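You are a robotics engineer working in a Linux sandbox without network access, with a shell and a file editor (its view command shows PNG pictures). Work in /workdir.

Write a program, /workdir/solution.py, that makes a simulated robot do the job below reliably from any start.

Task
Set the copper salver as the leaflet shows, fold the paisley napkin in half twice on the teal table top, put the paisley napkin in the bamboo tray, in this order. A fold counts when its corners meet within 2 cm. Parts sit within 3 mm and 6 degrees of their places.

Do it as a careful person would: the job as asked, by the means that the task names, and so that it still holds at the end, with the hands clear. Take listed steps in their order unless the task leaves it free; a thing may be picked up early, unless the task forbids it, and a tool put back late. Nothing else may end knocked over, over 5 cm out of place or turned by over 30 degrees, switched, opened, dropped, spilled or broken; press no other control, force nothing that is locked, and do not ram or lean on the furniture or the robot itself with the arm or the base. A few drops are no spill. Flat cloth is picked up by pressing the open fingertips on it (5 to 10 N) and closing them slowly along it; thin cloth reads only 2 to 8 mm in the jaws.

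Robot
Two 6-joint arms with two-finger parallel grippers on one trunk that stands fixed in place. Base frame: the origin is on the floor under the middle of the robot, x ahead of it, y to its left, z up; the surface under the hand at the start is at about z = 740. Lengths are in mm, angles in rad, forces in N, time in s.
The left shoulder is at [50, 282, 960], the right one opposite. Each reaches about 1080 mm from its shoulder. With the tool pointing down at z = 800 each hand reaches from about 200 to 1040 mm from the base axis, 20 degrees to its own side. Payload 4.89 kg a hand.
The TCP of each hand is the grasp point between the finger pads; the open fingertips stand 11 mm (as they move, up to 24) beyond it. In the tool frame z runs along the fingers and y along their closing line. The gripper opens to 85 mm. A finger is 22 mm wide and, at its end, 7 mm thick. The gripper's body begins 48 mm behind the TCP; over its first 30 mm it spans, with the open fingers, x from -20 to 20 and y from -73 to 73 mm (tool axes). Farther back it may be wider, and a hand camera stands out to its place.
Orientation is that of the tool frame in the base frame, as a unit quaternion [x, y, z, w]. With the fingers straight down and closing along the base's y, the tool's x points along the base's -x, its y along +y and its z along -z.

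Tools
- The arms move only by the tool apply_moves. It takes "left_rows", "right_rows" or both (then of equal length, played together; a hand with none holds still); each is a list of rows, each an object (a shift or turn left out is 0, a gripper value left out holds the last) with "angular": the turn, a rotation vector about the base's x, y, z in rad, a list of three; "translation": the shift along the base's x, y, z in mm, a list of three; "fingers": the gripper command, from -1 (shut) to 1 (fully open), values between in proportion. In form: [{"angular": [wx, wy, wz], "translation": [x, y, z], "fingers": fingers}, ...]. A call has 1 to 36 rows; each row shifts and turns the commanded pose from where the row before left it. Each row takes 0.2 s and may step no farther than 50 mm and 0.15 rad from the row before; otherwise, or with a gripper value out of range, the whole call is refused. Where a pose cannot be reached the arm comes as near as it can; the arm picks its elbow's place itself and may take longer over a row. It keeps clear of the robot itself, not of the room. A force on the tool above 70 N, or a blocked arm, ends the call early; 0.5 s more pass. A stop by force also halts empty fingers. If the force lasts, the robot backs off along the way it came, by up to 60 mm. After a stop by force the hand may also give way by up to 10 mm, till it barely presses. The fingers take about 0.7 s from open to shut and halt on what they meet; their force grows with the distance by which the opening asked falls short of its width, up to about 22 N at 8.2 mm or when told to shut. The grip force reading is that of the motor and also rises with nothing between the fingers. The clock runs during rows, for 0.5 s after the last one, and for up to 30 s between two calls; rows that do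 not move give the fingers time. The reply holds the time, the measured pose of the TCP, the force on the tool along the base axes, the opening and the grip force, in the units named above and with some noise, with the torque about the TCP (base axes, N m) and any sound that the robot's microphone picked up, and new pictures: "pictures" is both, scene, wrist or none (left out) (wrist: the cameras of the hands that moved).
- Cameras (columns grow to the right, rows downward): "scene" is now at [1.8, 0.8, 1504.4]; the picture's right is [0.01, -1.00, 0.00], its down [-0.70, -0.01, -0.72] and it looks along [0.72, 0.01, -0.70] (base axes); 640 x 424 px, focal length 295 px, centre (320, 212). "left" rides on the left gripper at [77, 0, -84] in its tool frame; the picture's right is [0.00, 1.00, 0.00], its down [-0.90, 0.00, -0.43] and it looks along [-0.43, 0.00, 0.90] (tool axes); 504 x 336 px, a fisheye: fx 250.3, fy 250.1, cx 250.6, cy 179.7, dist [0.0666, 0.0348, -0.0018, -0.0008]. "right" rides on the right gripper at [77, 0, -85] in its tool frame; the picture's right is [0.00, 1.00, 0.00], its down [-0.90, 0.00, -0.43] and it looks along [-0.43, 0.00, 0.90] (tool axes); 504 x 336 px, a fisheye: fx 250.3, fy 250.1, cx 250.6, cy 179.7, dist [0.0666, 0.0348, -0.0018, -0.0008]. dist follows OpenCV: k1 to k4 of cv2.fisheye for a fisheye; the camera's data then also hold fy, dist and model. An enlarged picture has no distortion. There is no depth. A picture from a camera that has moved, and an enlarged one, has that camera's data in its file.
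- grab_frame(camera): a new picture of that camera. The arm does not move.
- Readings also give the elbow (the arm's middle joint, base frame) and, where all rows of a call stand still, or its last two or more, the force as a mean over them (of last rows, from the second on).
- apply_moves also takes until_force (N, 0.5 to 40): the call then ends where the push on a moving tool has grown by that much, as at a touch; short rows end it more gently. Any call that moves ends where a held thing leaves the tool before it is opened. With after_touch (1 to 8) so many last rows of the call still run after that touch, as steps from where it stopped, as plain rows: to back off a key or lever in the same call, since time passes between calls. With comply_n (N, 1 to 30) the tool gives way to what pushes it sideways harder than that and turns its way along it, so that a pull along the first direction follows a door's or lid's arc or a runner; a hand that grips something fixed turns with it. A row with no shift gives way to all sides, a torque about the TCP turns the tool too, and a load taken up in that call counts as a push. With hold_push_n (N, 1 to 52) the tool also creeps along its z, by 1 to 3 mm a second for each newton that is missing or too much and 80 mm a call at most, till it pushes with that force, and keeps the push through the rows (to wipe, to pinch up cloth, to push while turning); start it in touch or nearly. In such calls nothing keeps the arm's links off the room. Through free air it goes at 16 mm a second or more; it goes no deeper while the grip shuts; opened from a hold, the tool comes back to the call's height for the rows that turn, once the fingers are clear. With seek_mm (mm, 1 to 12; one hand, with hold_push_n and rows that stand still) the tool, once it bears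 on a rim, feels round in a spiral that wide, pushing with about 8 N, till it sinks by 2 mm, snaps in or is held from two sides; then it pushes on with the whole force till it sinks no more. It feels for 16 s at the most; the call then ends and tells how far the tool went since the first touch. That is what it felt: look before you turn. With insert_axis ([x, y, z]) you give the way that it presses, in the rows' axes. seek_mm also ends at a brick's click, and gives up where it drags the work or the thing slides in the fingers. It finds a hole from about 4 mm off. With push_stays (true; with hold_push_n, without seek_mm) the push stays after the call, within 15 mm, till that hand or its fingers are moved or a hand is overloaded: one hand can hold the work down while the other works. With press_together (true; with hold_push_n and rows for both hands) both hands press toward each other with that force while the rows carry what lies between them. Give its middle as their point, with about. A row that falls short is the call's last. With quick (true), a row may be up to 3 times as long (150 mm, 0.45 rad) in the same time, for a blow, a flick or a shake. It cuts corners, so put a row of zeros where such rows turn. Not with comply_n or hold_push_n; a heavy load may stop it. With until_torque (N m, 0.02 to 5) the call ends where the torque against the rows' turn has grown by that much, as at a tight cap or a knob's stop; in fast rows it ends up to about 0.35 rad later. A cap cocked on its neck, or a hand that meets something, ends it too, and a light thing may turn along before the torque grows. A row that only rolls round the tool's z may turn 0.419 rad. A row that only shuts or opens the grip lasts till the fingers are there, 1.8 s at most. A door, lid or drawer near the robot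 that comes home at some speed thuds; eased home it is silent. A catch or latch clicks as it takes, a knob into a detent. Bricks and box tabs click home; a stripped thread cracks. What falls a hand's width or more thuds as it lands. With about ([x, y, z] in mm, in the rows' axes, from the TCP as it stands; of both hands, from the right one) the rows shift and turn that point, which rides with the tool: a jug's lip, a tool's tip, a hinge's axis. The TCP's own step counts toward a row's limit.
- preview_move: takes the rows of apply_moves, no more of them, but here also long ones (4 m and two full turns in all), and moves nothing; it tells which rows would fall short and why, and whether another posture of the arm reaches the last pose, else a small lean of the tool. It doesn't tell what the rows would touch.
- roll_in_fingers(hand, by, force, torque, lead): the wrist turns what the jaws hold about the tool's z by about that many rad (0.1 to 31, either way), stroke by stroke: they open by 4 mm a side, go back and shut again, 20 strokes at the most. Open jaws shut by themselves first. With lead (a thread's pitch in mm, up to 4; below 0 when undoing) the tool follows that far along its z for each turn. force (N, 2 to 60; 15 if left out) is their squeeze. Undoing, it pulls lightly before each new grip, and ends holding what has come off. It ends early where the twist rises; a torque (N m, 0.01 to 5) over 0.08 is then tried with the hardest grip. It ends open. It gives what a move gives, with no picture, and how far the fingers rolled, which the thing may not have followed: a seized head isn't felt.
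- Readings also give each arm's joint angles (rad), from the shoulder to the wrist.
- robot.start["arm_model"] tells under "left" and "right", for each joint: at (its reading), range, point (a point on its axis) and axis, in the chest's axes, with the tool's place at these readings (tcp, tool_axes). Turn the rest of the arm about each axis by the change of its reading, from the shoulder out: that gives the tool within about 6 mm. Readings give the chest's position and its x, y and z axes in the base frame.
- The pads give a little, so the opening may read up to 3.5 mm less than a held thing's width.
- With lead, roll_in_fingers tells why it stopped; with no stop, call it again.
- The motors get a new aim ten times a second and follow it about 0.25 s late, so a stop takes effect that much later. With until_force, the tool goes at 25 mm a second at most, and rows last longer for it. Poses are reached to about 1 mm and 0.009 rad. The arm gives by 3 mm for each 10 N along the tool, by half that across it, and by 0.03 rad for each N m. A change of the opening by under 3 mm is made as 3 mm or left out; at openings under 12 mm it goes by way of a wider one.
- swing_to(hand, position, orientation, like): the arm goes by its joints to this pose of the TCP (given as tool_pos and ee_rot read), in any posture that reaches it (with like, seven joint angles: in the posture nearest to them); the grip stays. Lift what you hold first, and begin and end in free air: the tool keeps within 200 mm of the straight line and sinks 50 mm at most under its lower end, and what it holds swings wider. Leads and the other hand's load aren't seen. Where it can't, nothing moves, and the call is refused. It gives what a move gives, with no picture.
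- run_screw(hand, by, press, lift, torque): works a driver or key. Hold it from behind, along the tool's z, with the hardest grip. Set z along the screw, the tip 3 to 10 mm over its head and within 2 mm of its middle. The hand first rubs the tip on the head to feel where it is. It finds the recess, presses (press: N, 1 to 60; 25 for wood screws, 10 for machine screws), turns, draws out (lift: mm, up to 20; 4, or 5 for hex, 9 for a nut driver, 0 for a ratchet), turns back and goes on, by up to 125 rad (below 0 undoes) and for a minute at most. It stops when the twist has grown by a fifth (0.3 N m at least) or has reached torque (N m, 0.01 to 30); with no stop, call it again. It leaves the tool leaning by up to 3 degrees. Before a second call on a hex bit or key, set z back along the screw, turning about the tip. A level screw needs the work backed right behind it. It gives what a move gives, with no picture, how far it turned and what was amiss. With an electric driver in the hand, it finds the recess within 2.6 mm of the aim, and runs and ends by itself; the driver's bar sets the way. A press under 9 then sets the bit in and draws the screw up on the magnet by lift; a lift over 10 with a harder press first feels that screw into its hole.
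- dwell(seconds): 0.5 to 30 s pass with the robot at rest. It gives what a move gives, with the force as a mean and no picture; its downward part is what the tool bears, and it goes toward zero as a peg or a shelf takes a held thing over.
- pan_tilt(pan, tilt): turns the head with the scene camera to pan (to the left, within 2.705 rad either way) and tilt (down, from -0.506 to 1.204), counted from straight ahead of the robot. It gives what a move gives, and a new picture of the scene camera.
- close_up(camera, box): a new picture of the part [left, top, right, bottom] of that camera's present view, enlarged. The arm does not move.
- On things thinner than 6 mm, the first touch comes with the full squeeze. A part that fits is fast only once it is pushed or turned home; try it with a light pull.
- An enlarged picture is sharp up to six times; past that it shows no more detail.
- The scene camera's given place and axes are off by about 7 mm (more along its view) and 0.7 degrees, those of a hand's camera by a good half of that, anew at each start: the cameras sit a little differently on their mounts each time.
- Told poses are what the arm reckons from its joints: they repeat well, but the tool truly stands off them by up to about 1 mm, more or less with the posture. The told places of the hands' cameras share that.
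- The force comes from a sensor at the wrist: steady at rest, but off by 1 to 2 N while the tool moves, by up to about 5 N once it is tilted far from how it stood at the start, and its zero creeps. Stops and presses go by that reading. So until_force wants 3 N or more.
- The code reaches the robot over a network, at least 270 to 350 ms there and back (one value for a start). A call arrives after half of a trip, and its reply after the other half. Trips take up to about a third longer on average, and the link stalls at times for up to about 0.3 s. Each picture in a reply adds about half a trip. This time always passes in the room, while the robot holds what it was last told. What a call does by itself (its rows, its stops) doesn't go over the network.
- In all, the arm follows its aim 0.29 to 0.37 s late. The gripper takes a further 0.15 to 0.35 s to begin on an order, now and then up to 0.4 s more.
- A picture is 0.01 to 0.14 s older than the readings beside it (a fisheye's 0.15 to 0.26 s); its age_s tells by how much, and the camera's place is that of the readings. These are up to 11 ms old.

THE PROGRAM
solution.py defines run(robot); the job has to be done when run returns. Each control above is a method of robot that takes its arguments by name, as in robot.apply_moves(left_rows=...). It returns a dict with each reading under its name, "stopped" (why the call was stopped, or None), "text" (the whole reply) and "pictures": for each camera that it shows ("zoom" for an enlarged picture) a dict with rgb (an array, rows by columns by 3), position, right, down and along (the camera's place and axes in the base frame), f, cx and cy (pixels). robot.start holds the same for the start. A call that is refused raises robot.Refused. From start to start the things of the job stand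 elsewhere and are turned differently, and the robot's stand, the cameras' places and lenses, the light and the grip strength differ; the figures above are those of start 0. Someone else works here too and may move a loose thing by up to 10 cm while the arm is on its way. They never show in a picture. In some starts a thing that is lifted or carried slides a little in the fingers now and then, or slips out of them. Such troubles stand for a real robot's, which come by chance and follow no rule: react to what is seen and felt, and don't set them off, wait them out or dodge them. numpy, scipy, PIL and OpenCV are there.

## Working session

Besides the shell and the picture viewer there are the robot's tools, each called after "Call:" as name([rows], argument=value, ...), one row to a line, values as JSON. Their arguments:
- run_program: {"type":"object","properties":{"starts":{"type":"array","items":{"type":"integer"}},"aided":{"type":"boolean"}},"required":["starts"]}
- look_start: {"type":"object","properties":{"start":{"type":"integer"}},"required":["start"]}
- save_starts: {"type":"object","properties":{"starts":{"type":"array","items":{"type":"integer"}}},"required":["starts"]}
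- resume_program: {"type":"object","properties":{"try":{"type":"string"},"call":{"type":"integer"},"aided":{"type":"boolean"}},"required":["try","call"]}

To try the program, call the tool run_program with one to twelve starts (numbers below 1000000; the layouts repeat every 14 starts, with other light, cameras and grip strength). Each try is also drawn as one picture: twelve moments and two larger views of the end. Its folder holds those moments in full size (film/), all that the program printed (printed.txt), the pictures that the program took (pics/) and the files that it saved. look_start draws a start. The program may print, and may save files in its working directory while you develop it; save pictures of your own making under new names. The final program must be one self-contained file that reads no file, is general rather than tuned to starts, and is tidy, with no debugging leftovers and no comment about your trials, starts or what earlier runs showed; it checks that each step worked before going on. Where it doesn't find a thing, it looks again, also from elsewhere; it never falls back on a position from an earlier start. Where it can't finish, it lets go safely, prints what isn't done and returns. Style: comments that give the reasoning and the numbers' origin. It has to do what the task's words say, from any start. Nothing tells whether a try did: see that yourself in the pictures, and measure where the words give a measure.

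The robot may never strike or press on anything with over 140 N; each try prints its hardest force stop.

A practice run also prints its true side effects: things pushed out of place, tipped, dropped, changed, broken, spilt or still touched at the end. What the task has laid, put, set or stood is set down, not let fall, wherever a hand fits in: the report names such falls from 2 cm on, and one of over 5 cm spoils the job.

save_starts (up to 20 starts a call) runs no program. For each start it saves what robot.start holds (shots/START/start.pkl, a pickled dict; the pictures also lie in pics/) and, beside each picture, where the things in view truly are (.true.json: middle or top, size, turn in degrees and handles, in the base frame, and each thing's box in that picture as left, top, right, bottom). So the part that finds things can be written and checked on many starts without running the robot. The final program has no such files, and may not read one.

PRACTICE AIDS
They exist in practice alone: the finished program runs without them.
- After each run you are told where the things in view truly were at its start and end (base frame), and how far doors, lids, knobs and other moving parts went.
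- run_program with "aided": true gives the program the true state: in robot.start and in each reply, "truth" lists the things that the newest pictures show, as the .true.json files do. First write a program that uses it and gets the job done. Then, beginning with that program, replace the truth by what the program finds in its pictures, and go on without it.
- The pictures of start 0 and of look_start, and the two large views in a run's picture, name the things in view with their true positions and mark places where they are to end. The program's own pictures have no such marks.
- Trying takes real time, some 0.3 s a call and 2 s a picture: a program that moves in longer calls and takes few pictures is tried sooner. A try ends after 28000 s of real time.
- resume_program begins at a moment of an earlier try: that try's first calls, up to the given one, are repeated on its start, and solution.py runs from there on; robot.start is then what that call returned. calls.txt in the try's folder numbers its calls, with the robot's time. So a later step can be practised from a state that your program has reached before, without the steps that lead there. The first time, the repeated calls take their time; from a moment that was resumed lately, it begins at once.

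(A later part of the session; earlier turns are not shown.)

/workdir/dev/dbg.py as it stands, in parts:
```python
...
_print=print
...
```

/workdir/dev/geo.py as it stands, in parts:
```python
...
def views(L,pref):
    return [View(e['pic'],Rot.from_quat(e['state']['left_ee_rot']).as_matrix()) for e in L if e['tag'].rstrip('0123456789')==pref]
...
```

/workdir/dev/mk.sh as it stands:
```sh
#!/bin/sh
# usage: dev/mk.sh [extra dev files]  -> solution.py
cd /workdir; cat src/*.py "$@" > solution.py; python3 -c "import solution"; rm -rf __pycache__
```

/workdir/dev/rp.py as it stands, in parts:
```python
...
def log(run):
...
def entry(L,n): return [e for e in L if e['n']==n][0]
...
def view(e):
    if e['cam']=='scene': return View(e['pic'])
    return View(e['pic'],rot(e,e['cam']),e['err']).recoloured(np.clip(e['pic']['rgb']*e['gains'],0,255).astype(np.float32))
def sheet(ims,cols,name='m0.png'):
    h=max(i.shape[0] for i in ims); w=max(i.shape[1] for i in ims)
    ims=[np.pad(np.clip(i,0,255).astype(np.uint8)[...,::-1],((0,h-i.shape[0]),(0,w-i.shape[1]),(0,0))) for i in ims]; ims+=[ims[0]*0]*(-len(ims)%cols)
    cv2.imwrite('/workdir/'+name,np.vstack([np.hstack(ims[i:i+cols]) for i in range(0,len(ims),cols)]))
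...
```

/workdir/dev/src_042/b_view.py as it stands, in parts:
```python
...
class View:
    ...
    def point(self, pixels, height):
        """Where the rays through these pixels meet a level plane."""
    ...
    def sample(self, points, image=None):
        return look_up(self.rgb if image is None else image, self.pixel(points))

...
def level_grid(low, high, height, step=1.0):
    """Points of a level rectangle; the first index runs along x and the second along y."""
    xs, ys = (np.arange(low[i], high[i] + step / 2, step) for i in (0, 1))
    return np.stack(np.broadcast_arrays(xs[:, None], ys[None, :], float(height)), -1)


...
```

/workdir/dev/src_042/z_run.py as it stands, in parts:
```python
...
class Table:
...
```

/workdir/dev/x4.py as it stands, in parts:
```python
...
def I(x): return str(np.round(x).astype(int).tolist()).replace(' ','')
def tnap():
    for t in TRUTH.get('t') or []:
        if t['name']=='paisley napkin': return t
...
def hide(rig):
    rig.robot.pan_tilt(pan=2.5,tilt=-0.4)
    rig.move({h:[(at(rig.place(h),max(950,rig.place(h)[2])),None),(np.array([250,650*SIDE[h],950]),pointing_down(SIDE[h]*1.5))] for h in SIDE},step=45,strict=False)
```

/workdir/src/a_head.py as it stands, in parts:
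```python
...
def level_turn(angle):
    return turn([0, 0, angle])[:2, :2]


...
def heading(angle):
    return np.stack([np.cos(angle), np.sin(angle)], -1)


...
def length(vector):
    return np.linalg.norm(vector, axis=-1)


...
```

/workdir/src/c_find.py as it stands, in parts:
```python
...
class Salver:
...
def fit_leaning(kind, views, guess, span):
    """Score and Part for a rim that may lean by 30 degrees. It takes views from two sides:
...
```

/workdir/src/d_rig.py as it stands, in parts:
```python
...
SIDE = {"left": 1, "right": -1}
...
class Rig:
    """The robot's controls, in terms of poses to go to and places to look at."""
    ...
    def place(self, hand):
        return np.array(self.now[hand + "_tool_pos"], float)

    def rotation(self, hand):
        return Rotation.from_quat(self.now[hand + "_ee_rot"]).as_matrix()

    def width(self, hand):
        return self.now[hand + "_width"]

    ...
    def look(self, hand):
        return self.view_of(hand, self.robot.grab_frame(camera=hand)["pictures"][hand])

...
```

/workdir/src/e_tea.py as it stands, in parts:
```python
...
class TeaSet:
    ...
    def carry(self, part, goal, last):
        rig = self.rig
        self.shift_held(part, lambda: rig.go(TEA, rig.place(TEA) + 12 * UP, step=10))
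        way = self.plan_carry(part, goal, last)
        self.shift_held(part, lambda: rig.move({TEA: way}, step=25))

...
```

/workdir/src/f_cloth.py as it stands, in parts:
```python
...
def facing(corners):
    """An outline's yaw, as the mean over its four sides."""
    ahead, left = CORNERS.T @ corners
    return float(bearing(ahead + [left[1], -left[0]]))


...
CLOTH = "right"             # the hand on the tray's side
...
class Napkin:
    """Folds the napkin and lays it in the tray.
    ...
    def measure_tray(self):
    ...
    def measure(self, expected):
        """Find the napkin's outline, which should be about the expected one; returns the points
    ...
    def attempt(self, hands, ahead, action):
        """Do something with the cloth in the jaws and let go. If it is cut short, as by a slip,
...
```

```bash
cd /workdir && for f in dev/dbg.py dev/x4.py dev/x4run.py dev/x5.py dev/x5run.py dev/lay.py dev/var.py dev/sum.py dev/rp.py; do echo "=== $f"; cat $f; done; ls runs | tail -30
```

```text
=== dev/dbg.py


# ===== development wrapper (not part of the final program)
import pickle, sys, time, traceback
LOG=[]; TXT=[]; TRUTH={}
def D(*a): TXT.append(' '.join(np.array2string(np.asarray(x,float),precision=2,suppress_small=True) if isinstance(x,(np.ndarray,float)) else str(x) for x in a))
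_print=print
def print(*a): _print(*a); D('PRINT',*a)
class Spy:
    def __init__(s,r): s.r=r; s.start=r.start; s.Refused=r.Refused; s.n=0; s.state=r.start
    def __getattr__(s,name):
        def call(**k):
            r=getattr(s.r,name)(**k); s.n+=1
            if 'left_tool_pos' in r: s.state=r
            if r.get('truth'): TRUTH['t']=r['truth']
            st=[f.name for f in traceback.extract_stack()[:-1] if f.name not in('<lambda>','call','look','look_closely','<module>','run','_run','run_path','_run_code','_run_module_code','_run_module_as_main')]
            if r.get('stopped') and 'until_force' not in k: D(s.n,'STOP',r['stopped'][:90],'/'.join(st))
            for c,p in r['pictures'].items():
                cam=k.get('camera',c); rig=TRUTH.get('rig')
                LOG.append(dict(tag='%d %s'%(s.n,'/'.join(st[-2:])),n=s.n,cam=cam,pic=p,err=None if rig is None or cam=='scene' else rig.error[cam],gains=None if rig is None or cam=='scene' else rig.gains[cam],truth=r.get('truth'),state={a:b for a,b in s.state.items() if a not in('pictures','text','arm_model','truth')}))
            TRUTH['n']=s.n
            return r
        return call
_NM={'sugar pot':POT,'sugar pot lid':LID,'glass holder':HOLDER,'guest glass':GLASS}
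def true_part(part):
    best=None
    for t in TRUTH.get('t') or []:
        if _NM.get(t['name']) is part.kind:
            p=np.array(t['centre'])+[0,0,part.kind.rim-part.kind.top/2]; a=np.radians(t['yaw'])
            if part.kind is HOLDER: p[:2]-=9.3*heading(a)
            if best is None or length(p-part.place)<length(best[0]-part.place): best=(p,a,t['tilt'])
    return best
def spy_fit(name):
    f=globals()[name]
    def g(*a,**k):
        t0=time.process_time(); sc,o=f(*a,**k); who=sys._getframe(1).f_code.co_name
        if isinstance(o,Salver):
            t=[t for t in TRUTH.get('t') or [] if t['name']=='copper salver']
            D(TRUTH['n'],name,who,sc,o.middle,float(np.degrees(o.yaw)),*(['ERR',o.middle-t[0]['centre'][:2]] if t else []))
        else:
            t=true_part(o); D(TRUTH['n'],name,who,o.kind.name,sc,o.place,'tilt',float(np.degrees(o.tilt)),*(['ERR',o.place-t[0],t[2]] if t else []),'cpu %.1f'%(time.process_time()-t0))
        return sc,o
    globals()[name]=g
for _n in('fit_standing','fit_leaning','fit_held','fit_salver'): spy_fit(_n)
def spy_method(cls,name,after):
    f=getattr(cls,name)
    def g(self,*a,**k):
        r=f(self,*a,**k); after(self,r,*a); return r
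    g.__name__=name; setattr(cls,name,g)
spy_method(Rig,'__init__',lambda s,r,*a:TRUTH.update(rig=s))
spy_method(Rig,'calibrate',lambda s,r,h,*a:D('calib',h,s.error[h]*[1,1,1,1e3,1e3,1e3],s.gains[h]))
spy_method(TeaSet,'survey',lambda s,r,*a:D(TRUTH['n'],'survey',*[x for p in s.loose for x in (p.kind.name,p.place[:2],None if p.handle is None else int(np.degrees(bearing(p.handle))))]))
spy_method(TeaSet,'plan_grip',lambda s,r,*a:D(TRUTH['n'],'grip',*[np.array([bearing(-R[:,0]),np.arccos(min(1,-R[2,2]))]) for R in r]))
spy_method(TeaSet,'plan_carry',lambda s,r,p,*a:D(TRUTH['n'],'carry',*[int(q[2]-p.kind.grip-TABLE) for q,_ in r[::3]]))
spy_method(TeaSet,'align',lambda s,r,p,g,n:D(TRUTH['n'],'aligned',p.foot-g.foot,n))
spy_method(TeaSet,'lower',lambda s,r,p,g,*a:D(TRUTH['n'],'lower',r,p.foot-g.foot,bool(s.rig.now['stopped'])))
_run=run
def run(robot):
    try: _run(Spy(robot))
    except Exception as e: D(traceback.format_exc()); _print('CRASH',repr(e)[:100],traceback.extract_tb(e.__traceback__)[-1].name)
    finally:
        pickle.dump(LOG,open('log.pkl','wb')); open('dbg.txt','w').write('\n'.join(TXT)+'\n')
=== dev/x4.py

STARTS={545.4:0,626.3:1,693.0:2,544.4:3,674.4:4,684.9:5,595.9:6,395.5:7,631.7:8,720.2:9,683.9:10,652.7:11,576.5:12,512.9:13}
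def I(x): return str(np.round(x).astype(int).tolist()).replace(' ','')
def tnap():
    for t in TRUTH.get('t') or []:
        if t['name']=='paisley napkin': return t
def _meas(s,r,*a):
    t=tnap(); o=[s.brink,0]
    D(TRUTH['n'],'seen',I(s.corners-o),*(['T',I(np.array(t['own_corners'])[:,:2]-o),'top',int(t['top_z']-740)] if t else []))
    if sys._getframe(2).f_code.co_name=='fold': D('   top',*[I(outermost(r,w)+BORDER*w-o) for w in (level_turn(facing(s.corners))@[1,k] for k in (1,-1))])
    if t and t['lies_open']<.7 and sys._getframe(3).f_code.co_name!='slide_to_brink':
        C=np.array(t['own_corners']); D('   d03',I((C[0]-C[3])[:2]),'d12',I((C[1]-C[2])[:2]),*(['d32',I((C[3]-C[2])[:2]),'MAX %.0f'%max(length(a-c) for a in C for c in C)] if t['lies_open']<.4 else []))
spy_method(Napkin,'measure',_meas)
def _far(s,r,h,e,z):
    t=tnap(); o=[s.brink,0]
    D(TRUTH['n'],'far',h[0],I(r-o),'exp',I(r-e),*(['T',I(np.array(t['own_corners'])[:,:2]-o)] if t and h=='right' else []),s.rig.width(h))
spy_method(Napkin,'far_corner',_far)
spy_method(Napkin,'measure_brink',lambda s,r:D('brink',s.brink))
def _tray(s,r):
    t=[t for t in TRUTH.get('t') or [] if t['name']=='guest basket']
    D('tray',I(s.tray.mean(0)),*(['err',I(s.tray.mean(0)-t[0]['top'][:2]),int((np.degrees(facing(s.tray))-t[0]['yaw']+45)%90-45)] if t else []))
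spy_method(Napkin,'measure_tray',_tray)
spy_method(Napkin,'take_edge',lambda s,r,*a:D(TRUTH['n'],'scoop',[s.rig.width(h) for h in r]))
def hide(rig):
    rig.robot.pan_tilt(pan=2.5,tilt=-0.4)
    rig.move({h:[(at(rig.place(h),max(950,rig.place(h)[2])),None),(np.array([250,650*SIDE[h],950]),pointing_down(SIDE[h]*1.5))] for h in SIDE},step=45,strict=False)
=== dev/x4run.py
def _run(robot):
    rig=Rig(robot)
    try:
        table,salver,napkin,tray=get_ready(rig,'right')
        rig.park(); rig.calibrate('left',napkin+[-75,70])
        N=Napkin(rig,table,salver,napkin,tray); N.fold_once(); N.fold_again(); N.lay_in_tray()
    except Trouble as t: print('TROUBLE',t)
    hide(rig)
=== dev/x5.py

# resume test-bed for the release of a fold
def bare_rig(robot):
    rig=Rig.__new__(Rig); rig.robot=robot; rig.now=robot.start
    rig.error={h:np.zeros(6) for h in SIDE}; rig.gains={h:np.ones(3) for h in SIDE}
    return rig
IMS=[]
def snap(rig,tag,cams=('left',)):
    for c in cams:
        r=rig.robot.close_up(camera=c,box=[130,120,370,300]); im=r['pictures']['zoom']['rgb'][...,::-1].copy()
        im=cv2.resize(im,(400,300),interpolation=cv2.INTER_AREA); cv2.putText(im,tag,(4,16),0,.55,(0,0,255),2); IMS.append(im)
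    t=[t for t in r.get('truth') or [] if t['name']=='paisley napkin']
    print(tag,np.round(t[0]['own_corners']).astype(int).tolist() if t else None,[round(rig.width(h),1) for h in SIDE],np.round(rig.place('left')))
def save(cols=4):
    ims=IMS+[IMS[0]*0]*(-len(IMS)%cols)
    cv2.imwrite('seq.png',np.vstack([np.hstack(ims[i:i+cols]) for i in range(0,len(ims),cols)]))
=== dev/x5run.py
def run(robot):
    rig=bare_rig(robot); both=('left','right')
    ends={'left':np.array([766.,4,740]),'right':np.array([788.,-128,740])}
    def follow(marks): rig.move({h:[tip_pose(h,ends[h]+[-b,0,z],s*TILT) for b,z,s in marks] for h in SIDE},step=15,strict=False)
    follow(((130,135,.15),(70,100,0),(25,60,0))); snap(rig,'z60')
    follow(((10,40,0),)); snap(rig,'z40')
    follow(((0,26,0),)); snap(rig,'z26',both)
    rig.jaws(SIDE,14); snap(rig,'open14',both)
    for k in ((35,0,10),):
        rig.move({h:[(rig.place(h)+k,None)] for h in SIDE},step=8,strict=False); snap(rig,'%s'%(k,),both)
    save()
=== dev/lay.py
LAYOUTS={0: [651.0, -4.0], 1: [626.0, -13.0], 2: [644.0, 64.0], 3: [716.0, 190.0], 4: [676.0, 18.0], 5: [676.0, 85.0], 6: [606.0, 102.0], 7: [674.0, 3.0], 8: [664.0, 20.0], 9: [683.0, 11.0], 10: [705.0, 199.0], 11: [630.0, 33.0], 12: [674.0, 9.0], 13: [711.0, 89.0]}
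def layout(robot):
    t=[x for x in robot.start.get("truth") or [] if x["name"]=="paisley napkin"]
    return min(LAYOUTS,key=lambda n:length(np.array(LAYOUTS[n])-t[0]["own_corners"][0][:2])) if t else None
=== dev/var.py
OPENING=50
_A=dict(OPENING=30,DROP=(22,0,42))
_B=dict(OPENING=30,DROP=(14,0,47))
_C=dict(OPENING=50,DROP=(26,0,38))
_D=dict(OPENING=30,DROP=(18,-0.3,50))
VAR={n:(_A,_B,_C,_D)[n%4] for n in range(14)}
def _let_go(self,hands):
    rig=self.rig; o=np.array([self.brink,0,740]); fold=len(hands)==2
    if not fold:
        rig.look(CLOTH); C=np.array(tnap()['own_corners']); D('   held MAX %.0f'%max(length(a-c) for a in C for c in C), I(rig.place(CLOTH)))
    rig.jaws(hands,50 if fold else OPENING)
    if not fold: rig.look(CLOTH)
    self.rise(hands,70)
Napkin.let_go=_let_go
=== dev/sum.py
# usage: sum.py RUNNO : one line of cloth numbers per start + troubles
import sys,glob,re
for d in sorted(glob.glob('/workdir/runs/%03d_start*'%int(sys.argv[1])),key=lambda d:int(d.split('start')[1])):
    T=open(d+'/dbg.txt').read().split('\n')
    k=[re.sub(r'^\d+ ','',l.strip()) for l in T if re.search('d03|scoop',l)]
    print(d.split('start')[1],' | '.join(k[:2]+k[3:5]+k[6:]))
    for l in T:
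        if re.search('STOP|Error',l): print('     ',l[:150])
=== dev/rp.py
# offline helpers for logs of the real program
import pickle,numpy as np,cv2,glob,time,os
for f in sorted(glob.glob('/workdir/src/*.py')): exec(open(f).read())
np.set_printoptions(precision=2,suppress=True,linewidth=200)
def thing(e,name):
    for t in e['truth'] or []:
        if t['name']==name: return t
def log(run):
    L=pickle.load(open('/workdir/runs/%s/log.pkl'%os.path.basename(run),'rb'))
    for cam in ('left','right'):      # older logs have no gains
        es=[e for e in L if e['cam']==cam]; c=[e for e in es if 'calibrate' in e['tag']]
        if c and 'gains' not in c[0]:
            mid=np.array(thing(c[0],'paisley napkin')['own_corners']).mean(0)[:2]+[-75,70*SIDE[cam]]
            cr=ground_colour(View(c[0]['pic']).sample(level_grid(mid-50,mid+50,TABLE)))
            for e in es: e['gains']=CREAM*cr[1]/cr
    return L
def entry(L,n): return [e for e in L if e['n']==n][0]
def rot(e,hand): return Rotation.from_quat(e['state'][hand+'_ee_rot']).as_matrix()
def view(e):
    if e['cam']=='scene': return View(e['pic'])
    return View(e['pic'],rot(e,e['cam']),e['err']).recoloured(np.clip(e['pic']['rgb']*e['gains'],0,255).astype(np.float32))
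def sheet(ims,cols,name='m0.png'):
    h=max(i.shape[0] for i in ims); w=max(i.shape[1] for i in ims)
    ims=[np.pad(np.clip(i,0,255).astype(np.uint8)[...,::-1],((0,h-i.shape[0]),(0,w-i.shape[1]),(0,0))) for i in ims]; ims+=[ims[0]*0]*(-len(ims)%cols)
    cv2.imwrite('/workdir/'+name,np.vstack([np.hstack(ims[i:i+cols]) for i in range(0,len(ims),cols)]))
import json
def pic(run,n):
    f=glob.glob('/workdir/runs/%s/pics/%03d_*.png'%(run,n))[0]; d=json.load(open(f[:-3]+'json')); d['rgb']=cv2.imread(f)[...,::-1].copy(); return d
041_start80
041_start81
042_start82
042_start83
042_start84
042_start85
042_start86
042_start87
042_start88
042_start89
042_start90
042_start91
042_start92
042_start93
043_start0
043_start1
043_start10
043_start11
043_start3
043_start5
043_start6
043_start8
044_start0
044_start1
044_start10
044_start12
044_start3
044_start5
044_start6
044_start8
```

```bash
cd /workdir && cat dev/h3.py; cat dev/g3.py dev/g5.py | head -120; ls runs/042_start88; tail -60 runs/042_start88/calls.txt | cut -c1-200
```

```text
exec(open('/workdir/dev/rp.py').read())
import re,sys
from multiprocessing import Pool
NM={'sugar pot':POT,'sugar pot lid':LID,'glass holder':HOLDER,'guest glass':GLASS}; KN={k.name:k for k in KINDS}
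def identify(kind, views, guess):
    circles = round_things(views[:1], kind, guess[:2] - 60, guess[:2] + 60, 1.5)
    pixels = [views[0].pixel(place) for _, place, _ in circles[:2]] or [views[0].pixel(guess)]
    parts = [fit_leaning(kind, views[1:], views[0].point(pixel, guess[2]), 6)[1] for pixel in pixels]
    parts += [fit_standing(kind, views[1:], views[0].point(pixel, TABLE + height + kind.rim), 6)[1]
              for height in {0, 4, 9, kind.seat} for pixel in pixels]
    def worth(part):
        freedoms = [shift((1, 0, 0), 2, cost=COST), shift((0, 1, 0), 2, cost=COST)]
        fits = [kind.outline.fit([view], part.place, leaning(part.axis), freedoms, keep=2) for view in views]
        return np.mean([score - COST * length(place - part.place) for score, place, _ in fits]) + BONUS * (part.tilt == 0)
    score, part = max(((worth(part), part) for part in parts if part.tilt < 0.65), key=lambda one: one[0])
    return score, part, any(looks_like(kind, view, part.place, part.axis) for view in views)
COST,BONUS=0.04,0.02
def job(run):
    L=log(run); out=[]; seen=set()
    for l in open('/workdir/runs/%s/dbg.txt'%run):
        m=re.match(r"(\d+) examine ([a-z ]+) (\[[^]]*\]) (.*)",l)
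        if not m: continue
        n=int(m[1]); kind=KN[m[2]]; g=np.array(eval(m[3]),float); key=(m[2],*np.round(g/12))
        if key in seen: continue
        seen.add(key); es=[entry(L,k) for k in (n-4,n-2,n)] if all(any(e['n']==k for e in L) for k in (n-4,n-2,n)) else None
        if not es: continue
        T=[t for t in es[0]['truth'] if NM.get(t['name']) is kind and length(np.array(t['centre'][:2])-g[:2])<60]
        s,p,ok=identify(kind,[view(e) for e in es],g)
        t=T[0] if T else None
        mid=p.place-(kind.rim-kind.top/2)*p.axis
        out.append((m[2],t and t['tilt'],t and t['centre'][2]-740-kind.top/2,s,ok,np.degrees(p.tilt),mid[2]-740-kind.top/2,t and length(mid[:2]-t['centre'][:2]),m[4],run[-7:],n))
    return out
if __name__=='__main__':
    R=sum(Pool(8).map(job,[os.path.basename(d) for d in glob.glob('/workdir/runs/04[34]_*')]),[])
    pickle.dump(R,open('/tmp/h3.pkl','wb'))
    for k in KN:
        P=[r for r in R if r[0]==k and r[1] is not None and r[1]<45]; N=[r for r in R if r[0]==k and r not in P]
        print(k,len(P),'pos',np.sort([r[3] for r in P])[:8],'neg',[('%.2f'%r[3],int(r[4])) for r in sorted(N,key=lambda r:-r[3])[:6]])
        for r in P:
            if r[1]>1 or abs(r[2]-r[6])>2.5 or r[5]>3 or not r[4]: print('   true tilt %d z %.0f | %.2f %d tilt %.0f z %.0f dxy %.0f old %s %s %d'%r[1:])
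exec(open('/workdir/dev/rp.py').read())
import sys,re
for d in sorted(sum([glob.glob('/workdir/runs/%03d_start*'%int(a)) for a in sys.argv[1:]],[])):
    L=pickle.load(open(d+'/log.pkl','rb')); T=open(d+'/dbg.txt').read().split('\n')
    fi=[i for i,e in enumerate(L) if 'far_corner' in e['tag']]
    if len(fi)<2: continue
    i=fi[1]; e=L[i]; C=np.array(thing(e,'paisley napkin')['own_corners']); A=np.array(thing(L[i+1],'paisley napkin')['own_corners']); B=np.array(thing(L[i-2],'paisley napkin')['own_corners'])
    br=float([l for l in T if l.startswith('brink')][0].split()[1])
    k=[j for j,l in enumerate(T) if ' far l' in l][0]
    seen=np.array(eval([l for l in T[:k] if ' seen ' in l][-1].split()[2])); far=[np.array(eval(T[k+j].split()[3])) for j in (0,1)]
    out=[]
    for j,h in enumerate(SIDE):
        R=rot(e,h); tip=np.array(e['state'][h+'_tool_pos'])+25*R[:,2]; dep=(tip-C[j])@R[:,2]; bel=-4-seen[j,0]
        out.append('%s depth %4.1f bel %2d farerr %3.0f moved %3.0f land %4.0f (%4.0f)'%(h[0],dep,bel,far[j][0]+br-C[3-j,0],A[3-j,0]-C[3-j,0],A[j,0]-A[3-j,0],A[j,0]-(far[j][0]+br-bel+dep)))
    print(d[-10:],' | '.join(out),'top',int(thing(L[i+1],'paisley napkin')['top_z']-740))
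exec(open('/workdir/dev/rp.py').read())
import sys
for d in sorted(sum([glob.glob('/workdir/runs/%03d_start*'%int(a)) for a in sys.argv[1:]],[])):
    L=pickle.load(open(d+'/log.pkl','rb')); T=open(d+'/dbg.txt').read().split('\n')
    fi=[i for i,e in enumerate(L) if 'far_corner' in e['tag']]
    if len(fi)<4: continue
    br=float([l for l in T if l.startswith('brink')][0].split()[1])
    G=lambda i:np.array(thing(L[i],'paisley napkin')['own_corners'])-[br,0,740]
    e=L[fi[3]]; R=rot(e,'left'); tip=np.array(e['state']['left_tool_pos'])+25*R[:,2]-[br,0,740]
    B,C,A=G(fi[2]-1),G(fi[3]),G(fi[3]+1); F=G(fi[0]-1)
    f=lambda x:'%3.0f'%x
    print(d[-10:],'f1',*map(f,(*F[0,::2],*F[1,::2])),'| f2 x,z c0',*map(f,B[0,::2]),'c3',*map(f,B[3,::2]),'| depth',*[f((tip-C[k])@R[:,2]) for k in (0,3)],'side',*[f((C[k]-tip)[1]) for k in (0,3)],'| land',*map(f,(A[0,0]-A[2,0],A[3,0]-A[2,0])),'z3',f(A[3,2]))
calls.txt
dbg.txt
film
film.png
log.pkl
pics
printed.txt
solution.py
225 430.3 s apply_moves
226 430.6 s close_up
227 431.1 s close_up
228 435.6 s apply_moves
229 437.8 s apply_moves
230 440.9 s apply_moves
231 445.7 s apply_moves
232 446.0 s close_up
233 452.0 s apply_moves
234 453.9 s apply_moves
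235 459.9 s apply_moves
236 462.1 s apply_moves
237 465.2 s apply_moves
238 465.5 s close_up
239 470.5 s apply_moves
240 472.5 s apply_moves
241 475.0 s apply_moves
242 477.2 s apply_moves
243 481.6 s apply_moves
244 481.9 s close_up
245 487.2 s apply_moves
246 489.1 s apply_moves
247 491.1 s apply_moves
248 494.1 s apply_moves
249 498.5 s apply_moves
250 498.8 s close_up
251 499.2 s close_up
252 503.8 s apply_moves
253 505.9 s apply_moves
254 509.1 s apply_moves
255 514.3 s apply_moves
256 514.6 s close_up
257 518.9 s apply_moves
258 519.2 s grab_frame
259 524.0 s apply_moves
260 526.0 s apply_moves
261 534.2 s apply_moves
262 537.4 s apply_moves
263 539.5 s apply_moves
264 546.1 s apply_moves
265 546.4 s close_up
266 551.2 s apply_moves
267 553.2 s apply_moves
268 555.6 s apply_moves
269 557.7 s apply_moves
270 562.1 s apply_moves
271 562.4 s close_up
272 570.0 s apply_moves
273 572.0 s apply_moves
274 574.0 s apply_moves
275 576.9 s apply_moves
276 585.1 s apply_moves
277 590.1 s apply_moves
278 592.2 s apply_moves
279 595.4 s apply_moves
280 599.6 s apply_moves
281 599.9 s close_up
282 602.3 s apply_moves
283 602.6 s grab_frame
284 606.8 s apply_moves
```

```bash
cd /workdir && grep -n -A200 '^brink' runs/042_start88/dbg.txt | cut -c1-220; python3 dev/sum.py 42 | cut -c1-330
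```

```text
95:brink 588.5
96-tray [893,-514]
97-214 seen [[87,17],[96,-324],[437,-325],[428,4]]
98-220 seen [[-24,24],[-26,-315],[315,-323],[317,17]]
99-224 scoop [1.8, 2.1]
100-226 far l [214,17] exp [3,0] 1.8
101-227 far r [212,-323] exp [3,0] 1.8
102-232 seen [[53,23],[50,-326],[214,-324],[218,20]]
103-   top [218,18] [217,-317]
104-238 seen [[15,-60],[16,-226],[355,-243],[357,-78]]
105-244 seen [[-25,-41],[-15,-207],[324,-208],[318,-41]]
106-248 scoop [2.1, 2.1]
107-250 far l [217,-49] exp [5,-8] 2.1
108-251 far r [211,-215] exp [-7,-7] 2.1
109-256 seen [[50,-31],[58,-212],[224,-212],[224,-48]]
110-   top [210,-52] [214,-234]
111-tray [893,-514]
112-265 seen [[12,-41],[16,-205],[194,-205],[178,-28]]
113-271 seen [[-19,-37],[-25,-209],[153,-215],[148,-38]]
114-275 scoop [3.8]
115-281 seen [[211,-580],[357,-608],[406,-431],[231,-402]]
116-tray [893,-514]
117-PRINT Done: the salver is set and the napkin lies folded twice in the tray.
82 scoop [1.6, 1.6] | scoop [2.0, 2.0]
83 scoop [1.5, 1.5] | scoop [2.1, 2.1]
84 scoop [2.0, 2.0] | scoop [2.4, 2.4]
85 scoop [1.7, 1.7] | scoop [2.3, 2.1]
86 scoop [1.6, 1.6] | scoop [2.0, 2.3]
87 scoop [1.4, 1.4] | scoop [2.2, 2.2]
88 scoop [1.8, 2.1] | scoop [2.1, 2.1]
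89 scoop [1.5, 1.5] | scoop [2.1, 2.1]
      345 STOP stopped in row 4 (right hand): the held thing left the tool; the commanded pose is now the lay_in_tray/turn_left/drag/withdraw/move/play
90 scoop [1.5, 1.5] | scoop [2.0, 2.4]
      279 STOP stopped in row 4 (right hand): the held thing left the tool; the commanded pose is now the lay_in_tray/turn_left/drag/withdraw/move/play
91 scoop [1.6, 1.6] | scoop [1.9, 1.9]
92 scoop [2.0, 1.5] | scoop [2.4, 2.0]
      64 STOP stopped in row 5 (left hand): the held thing left the tool; the commanded pose is now the  set_all/set_part/put/carry/shift_held/move/play
93 scoop [1.5, 1.9] | scoop [1.9, 2.3]
```

```bash
cd /workdir && for d in runs/042_start*; do echo $d $(grep scoop $d/dbg.txt | tail -1); done; grep calib runs/042_start88/dbg.txt; python3 - <<'E'
exec(open('/workdir/dev/rp.py').read())
L=log('042_start88')
ims=[]
for n in (256,265,271,281):
    e=entry(L,n); v=view(e)
    c={256:(588+140,-130),265:(588+100,-120),271:(588+70,-125),281:(890,-510)}[n]
    g=level_grid(np.array(c)-130,np.array(c)+130,742,0.6)
    ims.append(v.sample(g)[::-1,::-1])
sheet(ims,4)
E
```

```text
runs/042_start82 279 scoop [4.0]
runs/042_start83 289 scoop [3.6]
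runs/042_start84 275 scoop [4.0]
runs/042_start85 309 scoop [4.0]
runs/042_start86 387 scoop [4.3]
runs/042_start87 283 scoop [3.2]
runs/042_start88 275 scoop [3.8]
runs/042_start89 357 scoop [3.6]
runs/042_start90 291 scoop [3.6]
runs/042_start91 279 scoop [3.8]
runs/042_start92 296 scoop [3.6]
runs/042_start93 278 scoop [4.2]
calib left [-2.74  0.09  2.18 -4.19 12.16 -0.97] [0.97 1.   1.05]
calib right [ 3.08  2.57 -8.39 -9.23 -2.33 -0.68] [0.99 1.   1.  ]
```

View /workdir/m0.png

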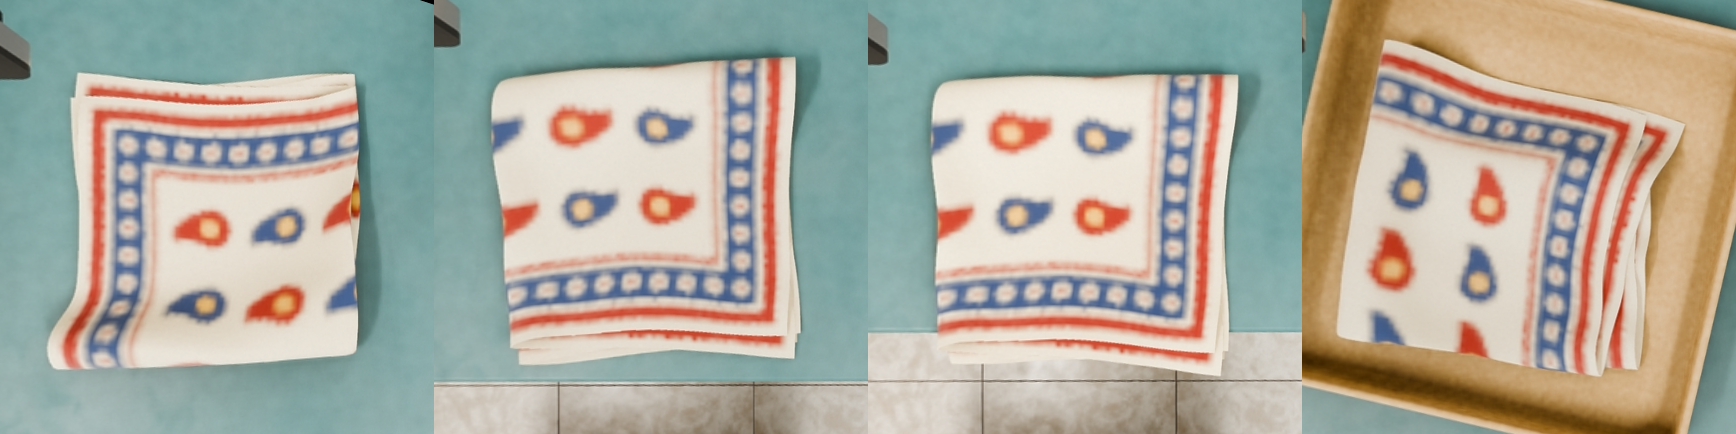

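```bash
cd /workdir && python3 dev/g5.py 39 40 41; python3 - <<'E'
exec(open('/workdir/dev/rp.py').read())
import re
rows=[]
for s in range(82,94):
    run='042_start%d'%s; L=log(run); T=open('/workdir/runs/%s/dbg.txt'%run).read().split('\n')
    br=float([l for l in T if l.startswith('brink')][0].split()[1])
    k=[i for i,l in enumerate(T) if l.startswith('   top')][1]
    n=int(T[k-1].split()[0]); C=np.array(eval(T[k-1].split()[2]))+[br,0]
    last=[l for l in T if ' seen ' in l][-1]; m=int(last.split()[0]); E=np.array(eval(last.split()[2]))+[br,0]
    a=view(entry(L,n)).sample(level_grid(C[3]-[70,90],C[3]+[20,20],742,0.6))[::-1,::-1]
    yaw=facing(E); g=level_grid((-30,-30),(60,80),747,0.6); g[...,:2]=g[...,:2]@level_turn(yaw).T+E[1]
    b=view(entry(L,m)).sample(g)
    a=a.copy(); cv2.putText(a,str(s),(3,14),0,.5,(0,0,0),1)
    rows+= [a,b]
sheet(rows,8)
E
```

```text
39_start62 f1 -22  -4 -20  -8 | f2 x,z c0 -20  -3 c3 -26  -5 | depth  22  26 side  13  15 | land  -2  -1 z3   3
39_start64 f1 -22  -4 -22 -10 | f2 x,z c0 -20  -2 c3 -24  -4 | depth  18  20 side  18  17 | land  -1  -1 z3   3
39_start65 f1 -23  -7 -21 -10 | f2 x,z c0 -24  -6 c3 -28  -9 | depth  23  26 side  16  15 | land -11 -11 z3   5
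39_start66 f1 -22  -5 -22  -9 | f2 x,z c0 -19  -2 c3 -21  -2 | depth  16  18 side  20  18 | land  -7 -10 z3   4
39_start72 f1 -23  -5 -24 -10 | f2 x,z c0   1   2 c3   1   1 | depth -13 -113 side  19 -138 | land -185 -199 z3  27
39_start73 f1 -20  -4 -20  -8 | f2 x,z c0 -20  -5 c3 -22  -7 | depth  23  22 side  14  17 | land  -1  -3 z3   4
39_start74 f1 -22  -6 -20 -10 | f2 x,z c0 -20  -3 c3 -26  -6 | depth  18  24 side  17  17 | land  -5  -4 z3   3
39_start75 f1 -24  -6 -22 -10 | f2 x,z c0 -20  -2 c3 -23  -3 | depth  17  20 side  21  19 | land  -2  -3 z3   4
40_start62 f1 -22  -5 -20  -8 | f2 x,z c0 -21  -5 c3 -23  -5 | depth  27  24 side  19  13 | land  16   6 z3   4
40_start65 f1 -23  -7 -21 -10 | f2 x,z c0 -25 -13 c3 -27 -13 | depth  26  12 side  22   5 | land   4 -12 z3  13
40_start66 f1 -23  -5 -22  -9 | f2 x,z c0 -20  -3 c3 -23  -4 | depth  15  19 side  22  12 | land   1  -5 z3   6
40_start74 f1 -22  -5 -20  -9 | f2 x,z c0 -24  -8 c3 -26  -8 | depth  24  23 side  21   9 | land   1  -2 z3   4
40_start76 f1 -24  -6 -22  -9 | f2 x,z c0 -23  -5 c3 -25  -4 | depth  23  25 side  20   2 | land  14   7 z3   4
40_start77 f1 -24  -7 -21  -8 | f2 x,z c0 -26  -8 c3 -26  -7 | depth  23  23 side  23  10 | land   4   1 z3   5
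40_start78 f1 -23  -7 -22 -11 | f2 x,z c0 -21  -7 c3 -28  -7 | depth  23  29 side  20   1 | land   9   9 z3   4
41_start62 f1 -22  -5 -21  -9 | f2 x,z c0 -19  -1 c3 -20  -2 | depth  17  18 side  22  14 | land   9   0 z3   5
41_start65 f1 -22  -7 -21 -10 | f2 x,z c0 -24  -6 c3 -24  -6 | depth  21  21 side  20  11 | land   4  -1 z3   4
41_start78 f1 -23  -6 -21 -11 | f2 x,z c0 -18  -1 c3 -21  -2 | depth  16  19 side  23  16 | land  -2  -7 z3   4
41_start79 f1 -24  -7 -22 -10 | f2 x,z c0 -24  -3 c3 -22  -3 | depth  19  18 side  24  21 | land   3  -8 z3   4
41_start80 f1 -21  -5 -20  -8 | f2 x,z c0 -16   0 c3 -19  -1 | depth  16  17 side  21  14 | land   2  -5 z3   4
41_start81 f1 -22  -6 -22 -10 | f2 x,z c0 -18  -1 c3 -20  -2 | depth  13  16 side  22  13 | land   0  -6 z3   4
```

View /workdir/m0.png

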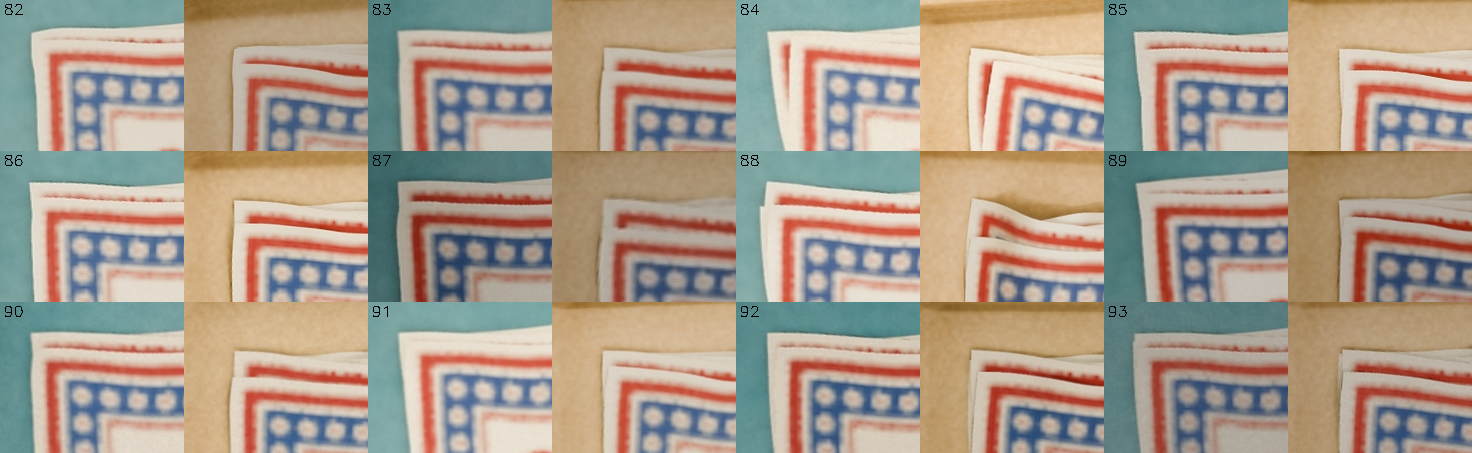

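```bash
cd /workdir && for r in 039_start62 040_start62 041_start62 042_start82; do echo $r; grep -n "further, curl =\|OVERHANG - \|inset = 16" runs/$r/solution.py; done; python3 dev/sum.py 40 | cut -c1-300;  python3 dev/sum.py 41 | cut -c1-300; sed -n 1,200p runs/041_start80/dbg.txt | grep -A50 '^brink' | cut -c1-200
```

```text
039_start62
1462:        inset = 16 if first else 22         # a finger is 22 mm wide; the strip's two hems may differ by 6 mm
1483:        further, curl = (9, 0) if first else (5, 5)
040_start62
1462:        inset = 16 if first else 22         # a finger is 22 mm wide; the strip's two hems may differ by 6 mm
1484:        further, curl = (23, 1) if first else (9, 3)
041_start62
1462:        inset = 16 if first else 22         # a finger is 22 mm wide; the strip's two hems may differ by 6 mm
1474:        tips = self.take_edge(y, OVERHANG, grips, 55) if first else self.take_edge(y, OVERHANG - 4, grips, 65)
1485:        further, curl = (21, 3) if first else (7, 3)
042_start82
1462:        inset = 16 if first else 22         # a finger is 22 mm wide; the strip's two hems may differ by 6 mm
1474:        tips = self.take_edge(y, OVERHANG, grips, 55) if first else self.take_edge(y, OVERHANG - 4, grips, 65)
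1485:        further, curl = (21, 3) if first else (9, 3)
62 scoop [1.7, 1.7] | d03 [9,-2] d12 [-6,2] | scoop [2.8, 2.0] | d03 [10,4] d12 [-2,-4] d32 [6,-7] MAX 18 | scoop [3.9] | d03 [7,-13] d12 [-2,0] d32 [-8,-1] MAX 15
65 scoop [1.4, 1.4] | d03 [10,-3] d12 [-7,-1] | scoop [2.5, 2.5] | d03 [16,15] d12 [0,-5] d32 [-12,-12] MAX 24 | scoop [3.6] | d03 [14,-18] d12 [-4,-1] d32 [-11,15] MAX 25
66 scoop [1.6, 1.6] | d03 [10,-2] d12 [-4,2] | scoop [2.0, 2.3] | d03 [6,8] d12 [-1,-4] d32 [-5,-11] MAX 13 | scoop [4.4] | d03 [10,-7] d12 [-3,-2] d32 [-13,4] MAX 14
74 scoop [1.4, 1.4] | d03 [10,-2] d12 [-5,0] | scoop [2.2, 2.2] | d03 [3,11] d12 [0,-4] d32 [-2,-8] MAX 11 | scoop [3.6] | d03 [7,-11] d12 [-3,0] d32 [-5,8] MAX 13
76 scoop [2.0, 2.0] | d03 [15,-1] d12 [2,1] | scoop [2.4, 2.4] | d03 [7,16] d12 [-2,3] d32 [7,-12] MAX 18 | scoop [4.0] | d03 [14,-10] d12 [5,0] d32 [-9,-2] MAX 17
77 scoop [2.0, 1.7] | d03 [11,-1] d12 [-1,1] | scoop [2.4, 2.4] | d03 [3,14] d12 [0,-1] d32 [1,-10] MAX 14 | scoop [3.7] | d03 [12,-8] d12 [0,-2] d32 [-9,2] MAX 14
78 scoop [2.0, 1.5] | d03 [18,-7] d12 [-8,-5] | scoop [2.5, 2.0] | d03 [0,19] d12 [6,-6] d32 [9,-16] MAX 19 | scoop [3.5] | d03 [18,-6] d12 [-7,-6] d32 [-18,-3] MAX 19
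      92 STOP stopped in row 3 (right hand): the held thing left the tool; the commanded pose is now the lay_in_tray/turn_left/drag/withdraw/move/play
62 scoop [1.7, 1.7] | d03 [8,-1] d12 [-7,1] | scoop [2.0, 2.5] | d03 [9,6] d12 [-3,-4] d32 [0,-8] MAX 12 | scoop [3.9] | d03 [5,-9] d12 [-4,1] d32 [-7,2] MAX 10
65 scoop [2.2, 1.4] | d03 [10,-1] d12 [-4,2] | scoop [2.5, 2.5] | d03 [5,8] d12 [-1,-4] d32 [-1,-6] MAX 9 | scoop [3.6] | d03 [6,-9] d12 [-2,0] d32 [-4,5] MAX 11
78 scoop [1.5, 1.5] | d03 [7,-3] d12 [-11,0] | scoop [2.0, 2.0] | d03 [5,6] d12 [1,-11] d32 [-7,-3] MAX 14 | scoop [3.5] | d03 [6,-7] d12 [-9,-1] d32 [-2,9] MAX 13
79 scoop [1.6, 1.6] | d03 [2,0] d12 [-6,3] | scoop [1.9, 2.6] | d03 [11,3] d12 [-3,-6] d32 [-8,3] MAX 13 | scoop [3.8] | d03 [1,-13] d12 [-4,1] d32 [5,11] MAX 14
80 scoop [1.7, 1.7] | d03 [7,-3] d12 [-9,0] | scoop [2.0, 2.0] | d03 [7,7] d12 [1,-8] d32 [-5,-10] MAX 12 | scoop [4.0] | d03 [6,-10] d12 [-8,-3] d32 [-12,7] MAX 14
81 scoop [1.6, 1.6] | d03 [9,-1] d12 [-5,2] | scoop [1.9, 1.9] | d03 [6,8] d12 [-1,-5] d32 [-6,-10] MAX 12 | scoop [3.5] | d03 [4,-11] d12 [-4,0] d32 [-8,12] MAX 15
brink 638.
tray [912,-329] err [-1,0] 1
41 seen [[66,201],[66,-141],[407,-149],[407,183]] T [[67,199],[67,-144],[408,-151],[408,192]] top 2
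47 seen [[-23,208],[-25,-133],[316,-141],[318,201]] T [[-21,206],[-20,-137],[320,-144],[320,200]] top 2
51 scoop [1.7, 1.7]
53 far l [209,197] exp [-3,-4] 1.7
54 far r [206,-142] exp [-4,-1] T [[14,205],[15,-136],[209,-145],[210,199]] 1.7
59 seen [[48,209],[38,-144],[206,-142],[214,198]] T [[216,196],[200,-145],[209,-145],[209,199]] top 19
   top [212,195] [197,-140]
   d03 [7,-3] d12 [-9,0]
65 seen [[27,130],[19,-35],[364,-65],[362,101]] T [[28,130],[364,93],[364,102],[25,122]] top 19
   d03 [3,8] d12 [0,-9]
71 seen [[-20,92],[-9,-76],[337,-78],[316,88]] T [[-14,92],[318,79],[318,88],[-17,84]] top 19
77 seen [[-22,92],[-14,-75],[332,-84],[314,82]] T [[-16,92],[316,74],[316,83],[-19,84]] top 19
81 scoop [2.0, 2.0]
83 far l [213,79] exp [5,-3] 2.
84 far r [215,-85] exp [-11,-2] T [[14,91],[215,72],[215,81],[13,84]] 2.
89 seen [[39,78],[61,-93],[234,-81],[212,84]] T [[214,82],[213,77],[212,85],[207,75]] top 28
   top [203,77] [222,-104]
   d03 [7,7] d12 [1,-8] d32 [-5,-10] MAX 12
tray [912,-329] err [-1,0] 1
98 seen [[14,127],[18,-46],[188,-54],[190,127]] T [[16,-43],[18,-39],[18,-47],[23,-38]] top 28
   d03 [-7,-5] d12 [0,8] d32 [5,9] MAX 11
104 seen [[-23,127],[-19,-53],[151,-61],[153,118]] T [[-21,-51],[-19,-46],[-18,-55],[-14,-46]] top 27
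108 scoop [4.0]
116 seen [[213,-420],[373,-388],[357,-216],[187,-242]] T [[368,-394],[366,-394],[374,-391],[362,-384]] top 35
   d03 [6,-10] d12 [-8,-3] d32 [-12,7] MAX 14
tray [912,-329] err [-1,0] 1
```

```bash
cd /workdir && cat > dev/x7.py <<'E'

# resume test-bed: carry of the folded napkin (042_start88 call 271)
def resumed(robot,err,gains):
    rig=Rig.__new__(Rig); rig.robot=robot; rig.now=robot.dwell(seconds=0.5)
    rig.error={h:np.array(err[h])*[1,1,1,1e-3,1e-3,1e-3] for h in SIDE}; rig.gains={h:np.array(gains[h]) for h in SIDE}
    rig.mount={h:(robot.grab_frame(camera=h)['pictures'][h],rig.place(h),rig.rotation(h)) for h in SIDE}
    TRUTH['rig']=rig
    return rig
def tell(rig,tag):
    rig.look(CLOTH); t=tnap(); C=np.array(t['own_corners']); R=rig.rotation(CLOTH); tip=rig.place(CLOTH)+25*R[:,2]
    _print(tag,'w %.1f'%rig.width(CLOTH),'in tool',I((C-tip)@R),'MAX %.0f'%max(length(a-c) for a in C for c in C))
def _run(robot):
    rig=resumed(robot,dict(left=[-2.74,.09,2.18,-4.19,12.16,-.97],right=[3.08,2.57,-8.39,-9.23,-2.33,-.68]),dict(left=[.97,1,1.05],right=[.99,1,1]))
    N=Napkin(rig,Table(588.5,600),Salver(np.array([878.,330]),0),np.zeros(2),np.array([893.,-514]))
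    N.measure_tray()
    N.measure(np.array([[-19,-37],[-25,-209],[153,-215],[148,-38]])+[588.5,0])
    for name in ('move','jaws'):
        def wrap(f,name=name):
            def g(self,*a,**k):
                r=f(self,*a,**k)
                if sys._getframe(1).f_code.co_name in('take_edge','carry','let_go'): tell(self,sys._getframe(1).f_code.co_name+' '+name)
                return r
            return g
        setattr(Rig,name,wrap(getattr(Rig,name)))
    y=N.corners[:,1].mean()
    N.measure(N.attempt([CLOTH], heading(facing(N.tray) - np.pi / 2), lambda: N.carry(y)))
    tell(rig,'end'); hide(rig)
E
dev/mk.sh dev/dbg.py dev/x4.py dev/x7.py && echo ok
python3 - <<'E'
s=open('/workdir/dev/h3.py').read()
s=s.replace("parts = [fit_leaning(kind, views[1:], views[0].point(pixel, guess[2]), 6)[1] for pixel in pixels]",
"parts = [fit_leaning(kind, pair, views[0].point(pixel, guess[2]), 6)[1] for pixel in pixels for pair in (views[1:], views[:2], views[::2])]")
s=s.replace("Pool(8)","Pool(2)").replace('/tmp/h3.pkl','/tmp/h3b.pkl')
open('/workdir/dev/h3b.py','w').write(s)
E
(OMP_NUM_THREADS=1 nohup python3 dev/h3b.py > /tmp/h3b.txt 2>&1 &)
```

```text
ok
```

Call:
resume_program(try="042_start88", call=271, aided=true)

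```text
start 88: the program ran to its end; ended at 623 s after 25 calls; force stops 0; side effects: none; picture: runs/045_start88/film.png
truly, at the start (base frame, mm): glass holder middle [809.0, 417.0, 760.0], turned -174.0 degrees; guest glass middle [634.0, 338.0, 780.0], turned -35.0 degrees; glass holder middle [749.0, 235.0, 760.0], turned 101.0 degrees; guest glass middle [668.0, 218.0, 780.0], turned -112.0 degrees; sugar pot middle [744.0, 107.0, 760.0], turned 123.0 degrees; sugar pot lid middle [642.0, 70.0, 755.0], turned -75.0 degrees; paisley napkin middle [855.0, -157.0, 740.0], its own corners [[676.0, 18.0, 741.0], [684.0, -325.0, 741.0], [1025.0, -325.0, 741.0], [1018.0, 19.0, 741.0]], 100% lying open; teal table top top [963.0, -150.0, 740.0], turned -90.0 degrees; guest basket top [893.0, -513.0, 745.0], turned -103.0 degrees; copper salver middle [878.0, 180.0, 746.0], turned -90.0 degrees; bamboo tray middle [893.0, -513.0, 754.0], turned -103.0 degrees
truly, at the end (base frame, mm): paisley napkin middle [897.0, -507.0, 749.0], its own corners [[951.0, -613.0, 748.0], [959.0, -604.0, 748.0], [953.0, -606.0, 746.0], [954.0, -593.0, 751.0]], 28% lying open; teal table top top [963.0, -150.0, 740.0], turned -90.0 degrees; guest basket top [893.0, -513.0, 745.0], turned -103.0 degrees
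take_edge move w 75.2 in tool [[-82,12,13],[-86,20,26],[-84,14,23],[-78,22,24]] MAX 16
take_edge move w 75.2 in tool [[-82,-8,-20],[-86,1,-8],[-84,-6,-11],[-78,2,-10]] MAX 16
take_edge jaws w 3.5 in tool [[-80,-14,-21],[-85,-6,-9],[-82,-12,-13],[-76,-5,-11]] MAX 16
carry move w 2.4 in tool [[-75,-23,-20],[-82,-20,-8],[-78,-22,-8],[-72,-12,-6]] MAX 18
let_go jaws w 14.7 in tool [[-76,-30,-14],[-83,-23,-4],[-78,-27,-4],[-75,-16,-2]] MAX 19
end w 85.0 in tool [[97,-97,189],[88,-105,189],[90,-99,191],[77,-100,186]] MAX 20
```

```bash
cd /workdir && cat > dev/v.py <<'E'
OVERHANG=31.0
E
dev/mk.sh dev/dbg.py dev/x4.py dev/x7.py dev/v.py; cat /tmp/h3b.txt
```

```text
sugar pot 10 pos [0.42 0.44 0.44 0.46 0.49 0.49 0.54 0.55] neg [('0.08', 0), ('0.04', 0), ('0.03', 0)]
   true tilt 20 z 7 | 0.62 1 tilt 20 z 8 dxy 2 old ('[776,189,786]', 20) _start6 166
   true tilt 17 z 6 | 0.59 1 tilt 17 z 6 dxy 1 old None _start5 128
   true tilt 17 z 6 | 0.42 1 tilt 22 z 5 dxy 4 old ('[771,204,786]', 16) _start5 179
   true tilt 6 z 7 | 0.44 1 tilt 6 z 7 dxy 1 old ('[960,381,786]', 6) _start3 74
lid 8 pos [0.55 0.67 0.71 0.71 0.74 0.78 0.82 0.82] neg [('0.47', 0), ('0.25', 1), ('0.21', 1), ('0.16', 1), ('0.16', 1), ('0.15', 1)]
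   true tilt 6 z 2 | 0.67 1 tilt 6 z 3 dxy 0 old ('[823,285,752]', 6) start10 222
   true tilt 19 z 6 | 0.74 1 tilt 19 z 7 dxy 1 old ('[787,73,757]', 19) _start1 222
glass holder 23 pos [0.49 0.54 0.55 0.56 0.56 0.57 0.58 0.58] neg []
   true tilt 19 z 4 | 0.58 1 tilt 18 z 7 dxy 9 old ('[823,335,786]', 18) start10 289
   true tilt 23 z 11 | 0.57 1 tilt 23 z 8 dxy 9 old ('[862,497,786]', 22) start10 358
   true tilt 8 z 11 | 0.60 1 tilt 8 z 11 dxy 11 old ('[863,266,792]', 7) _start1 383
   true tilt 17 z 7 | 0.64 1 tilt 17 z 11 dxy 8 old ('[818,281,790]', 17) _start6 289
   true tilt 5 z 11 | 0.56 1 tilt 5 z 11 dxy 10 old ('[821,348,791]', 5) _start6 352
   true tilt 7 z 8 | 0.56 1 tilt 8 z 10 dxy 8 old ('[830,244,790]', 7) _start5 302
   true tilt 7 z 10 | 0.49 1 tilt 8 z 12 dxy 11 old ('[838,262,792]', 7) start12 290
glass 19 pos [0.38 0.43 0.44 0.49 0.51 0.51 0.51 0.54] neg [('0.37', 1), ('0.33', 1), ('0.27', 1), ('0.21', 1), ('0.21', 1), ('0.20', 1)]
```

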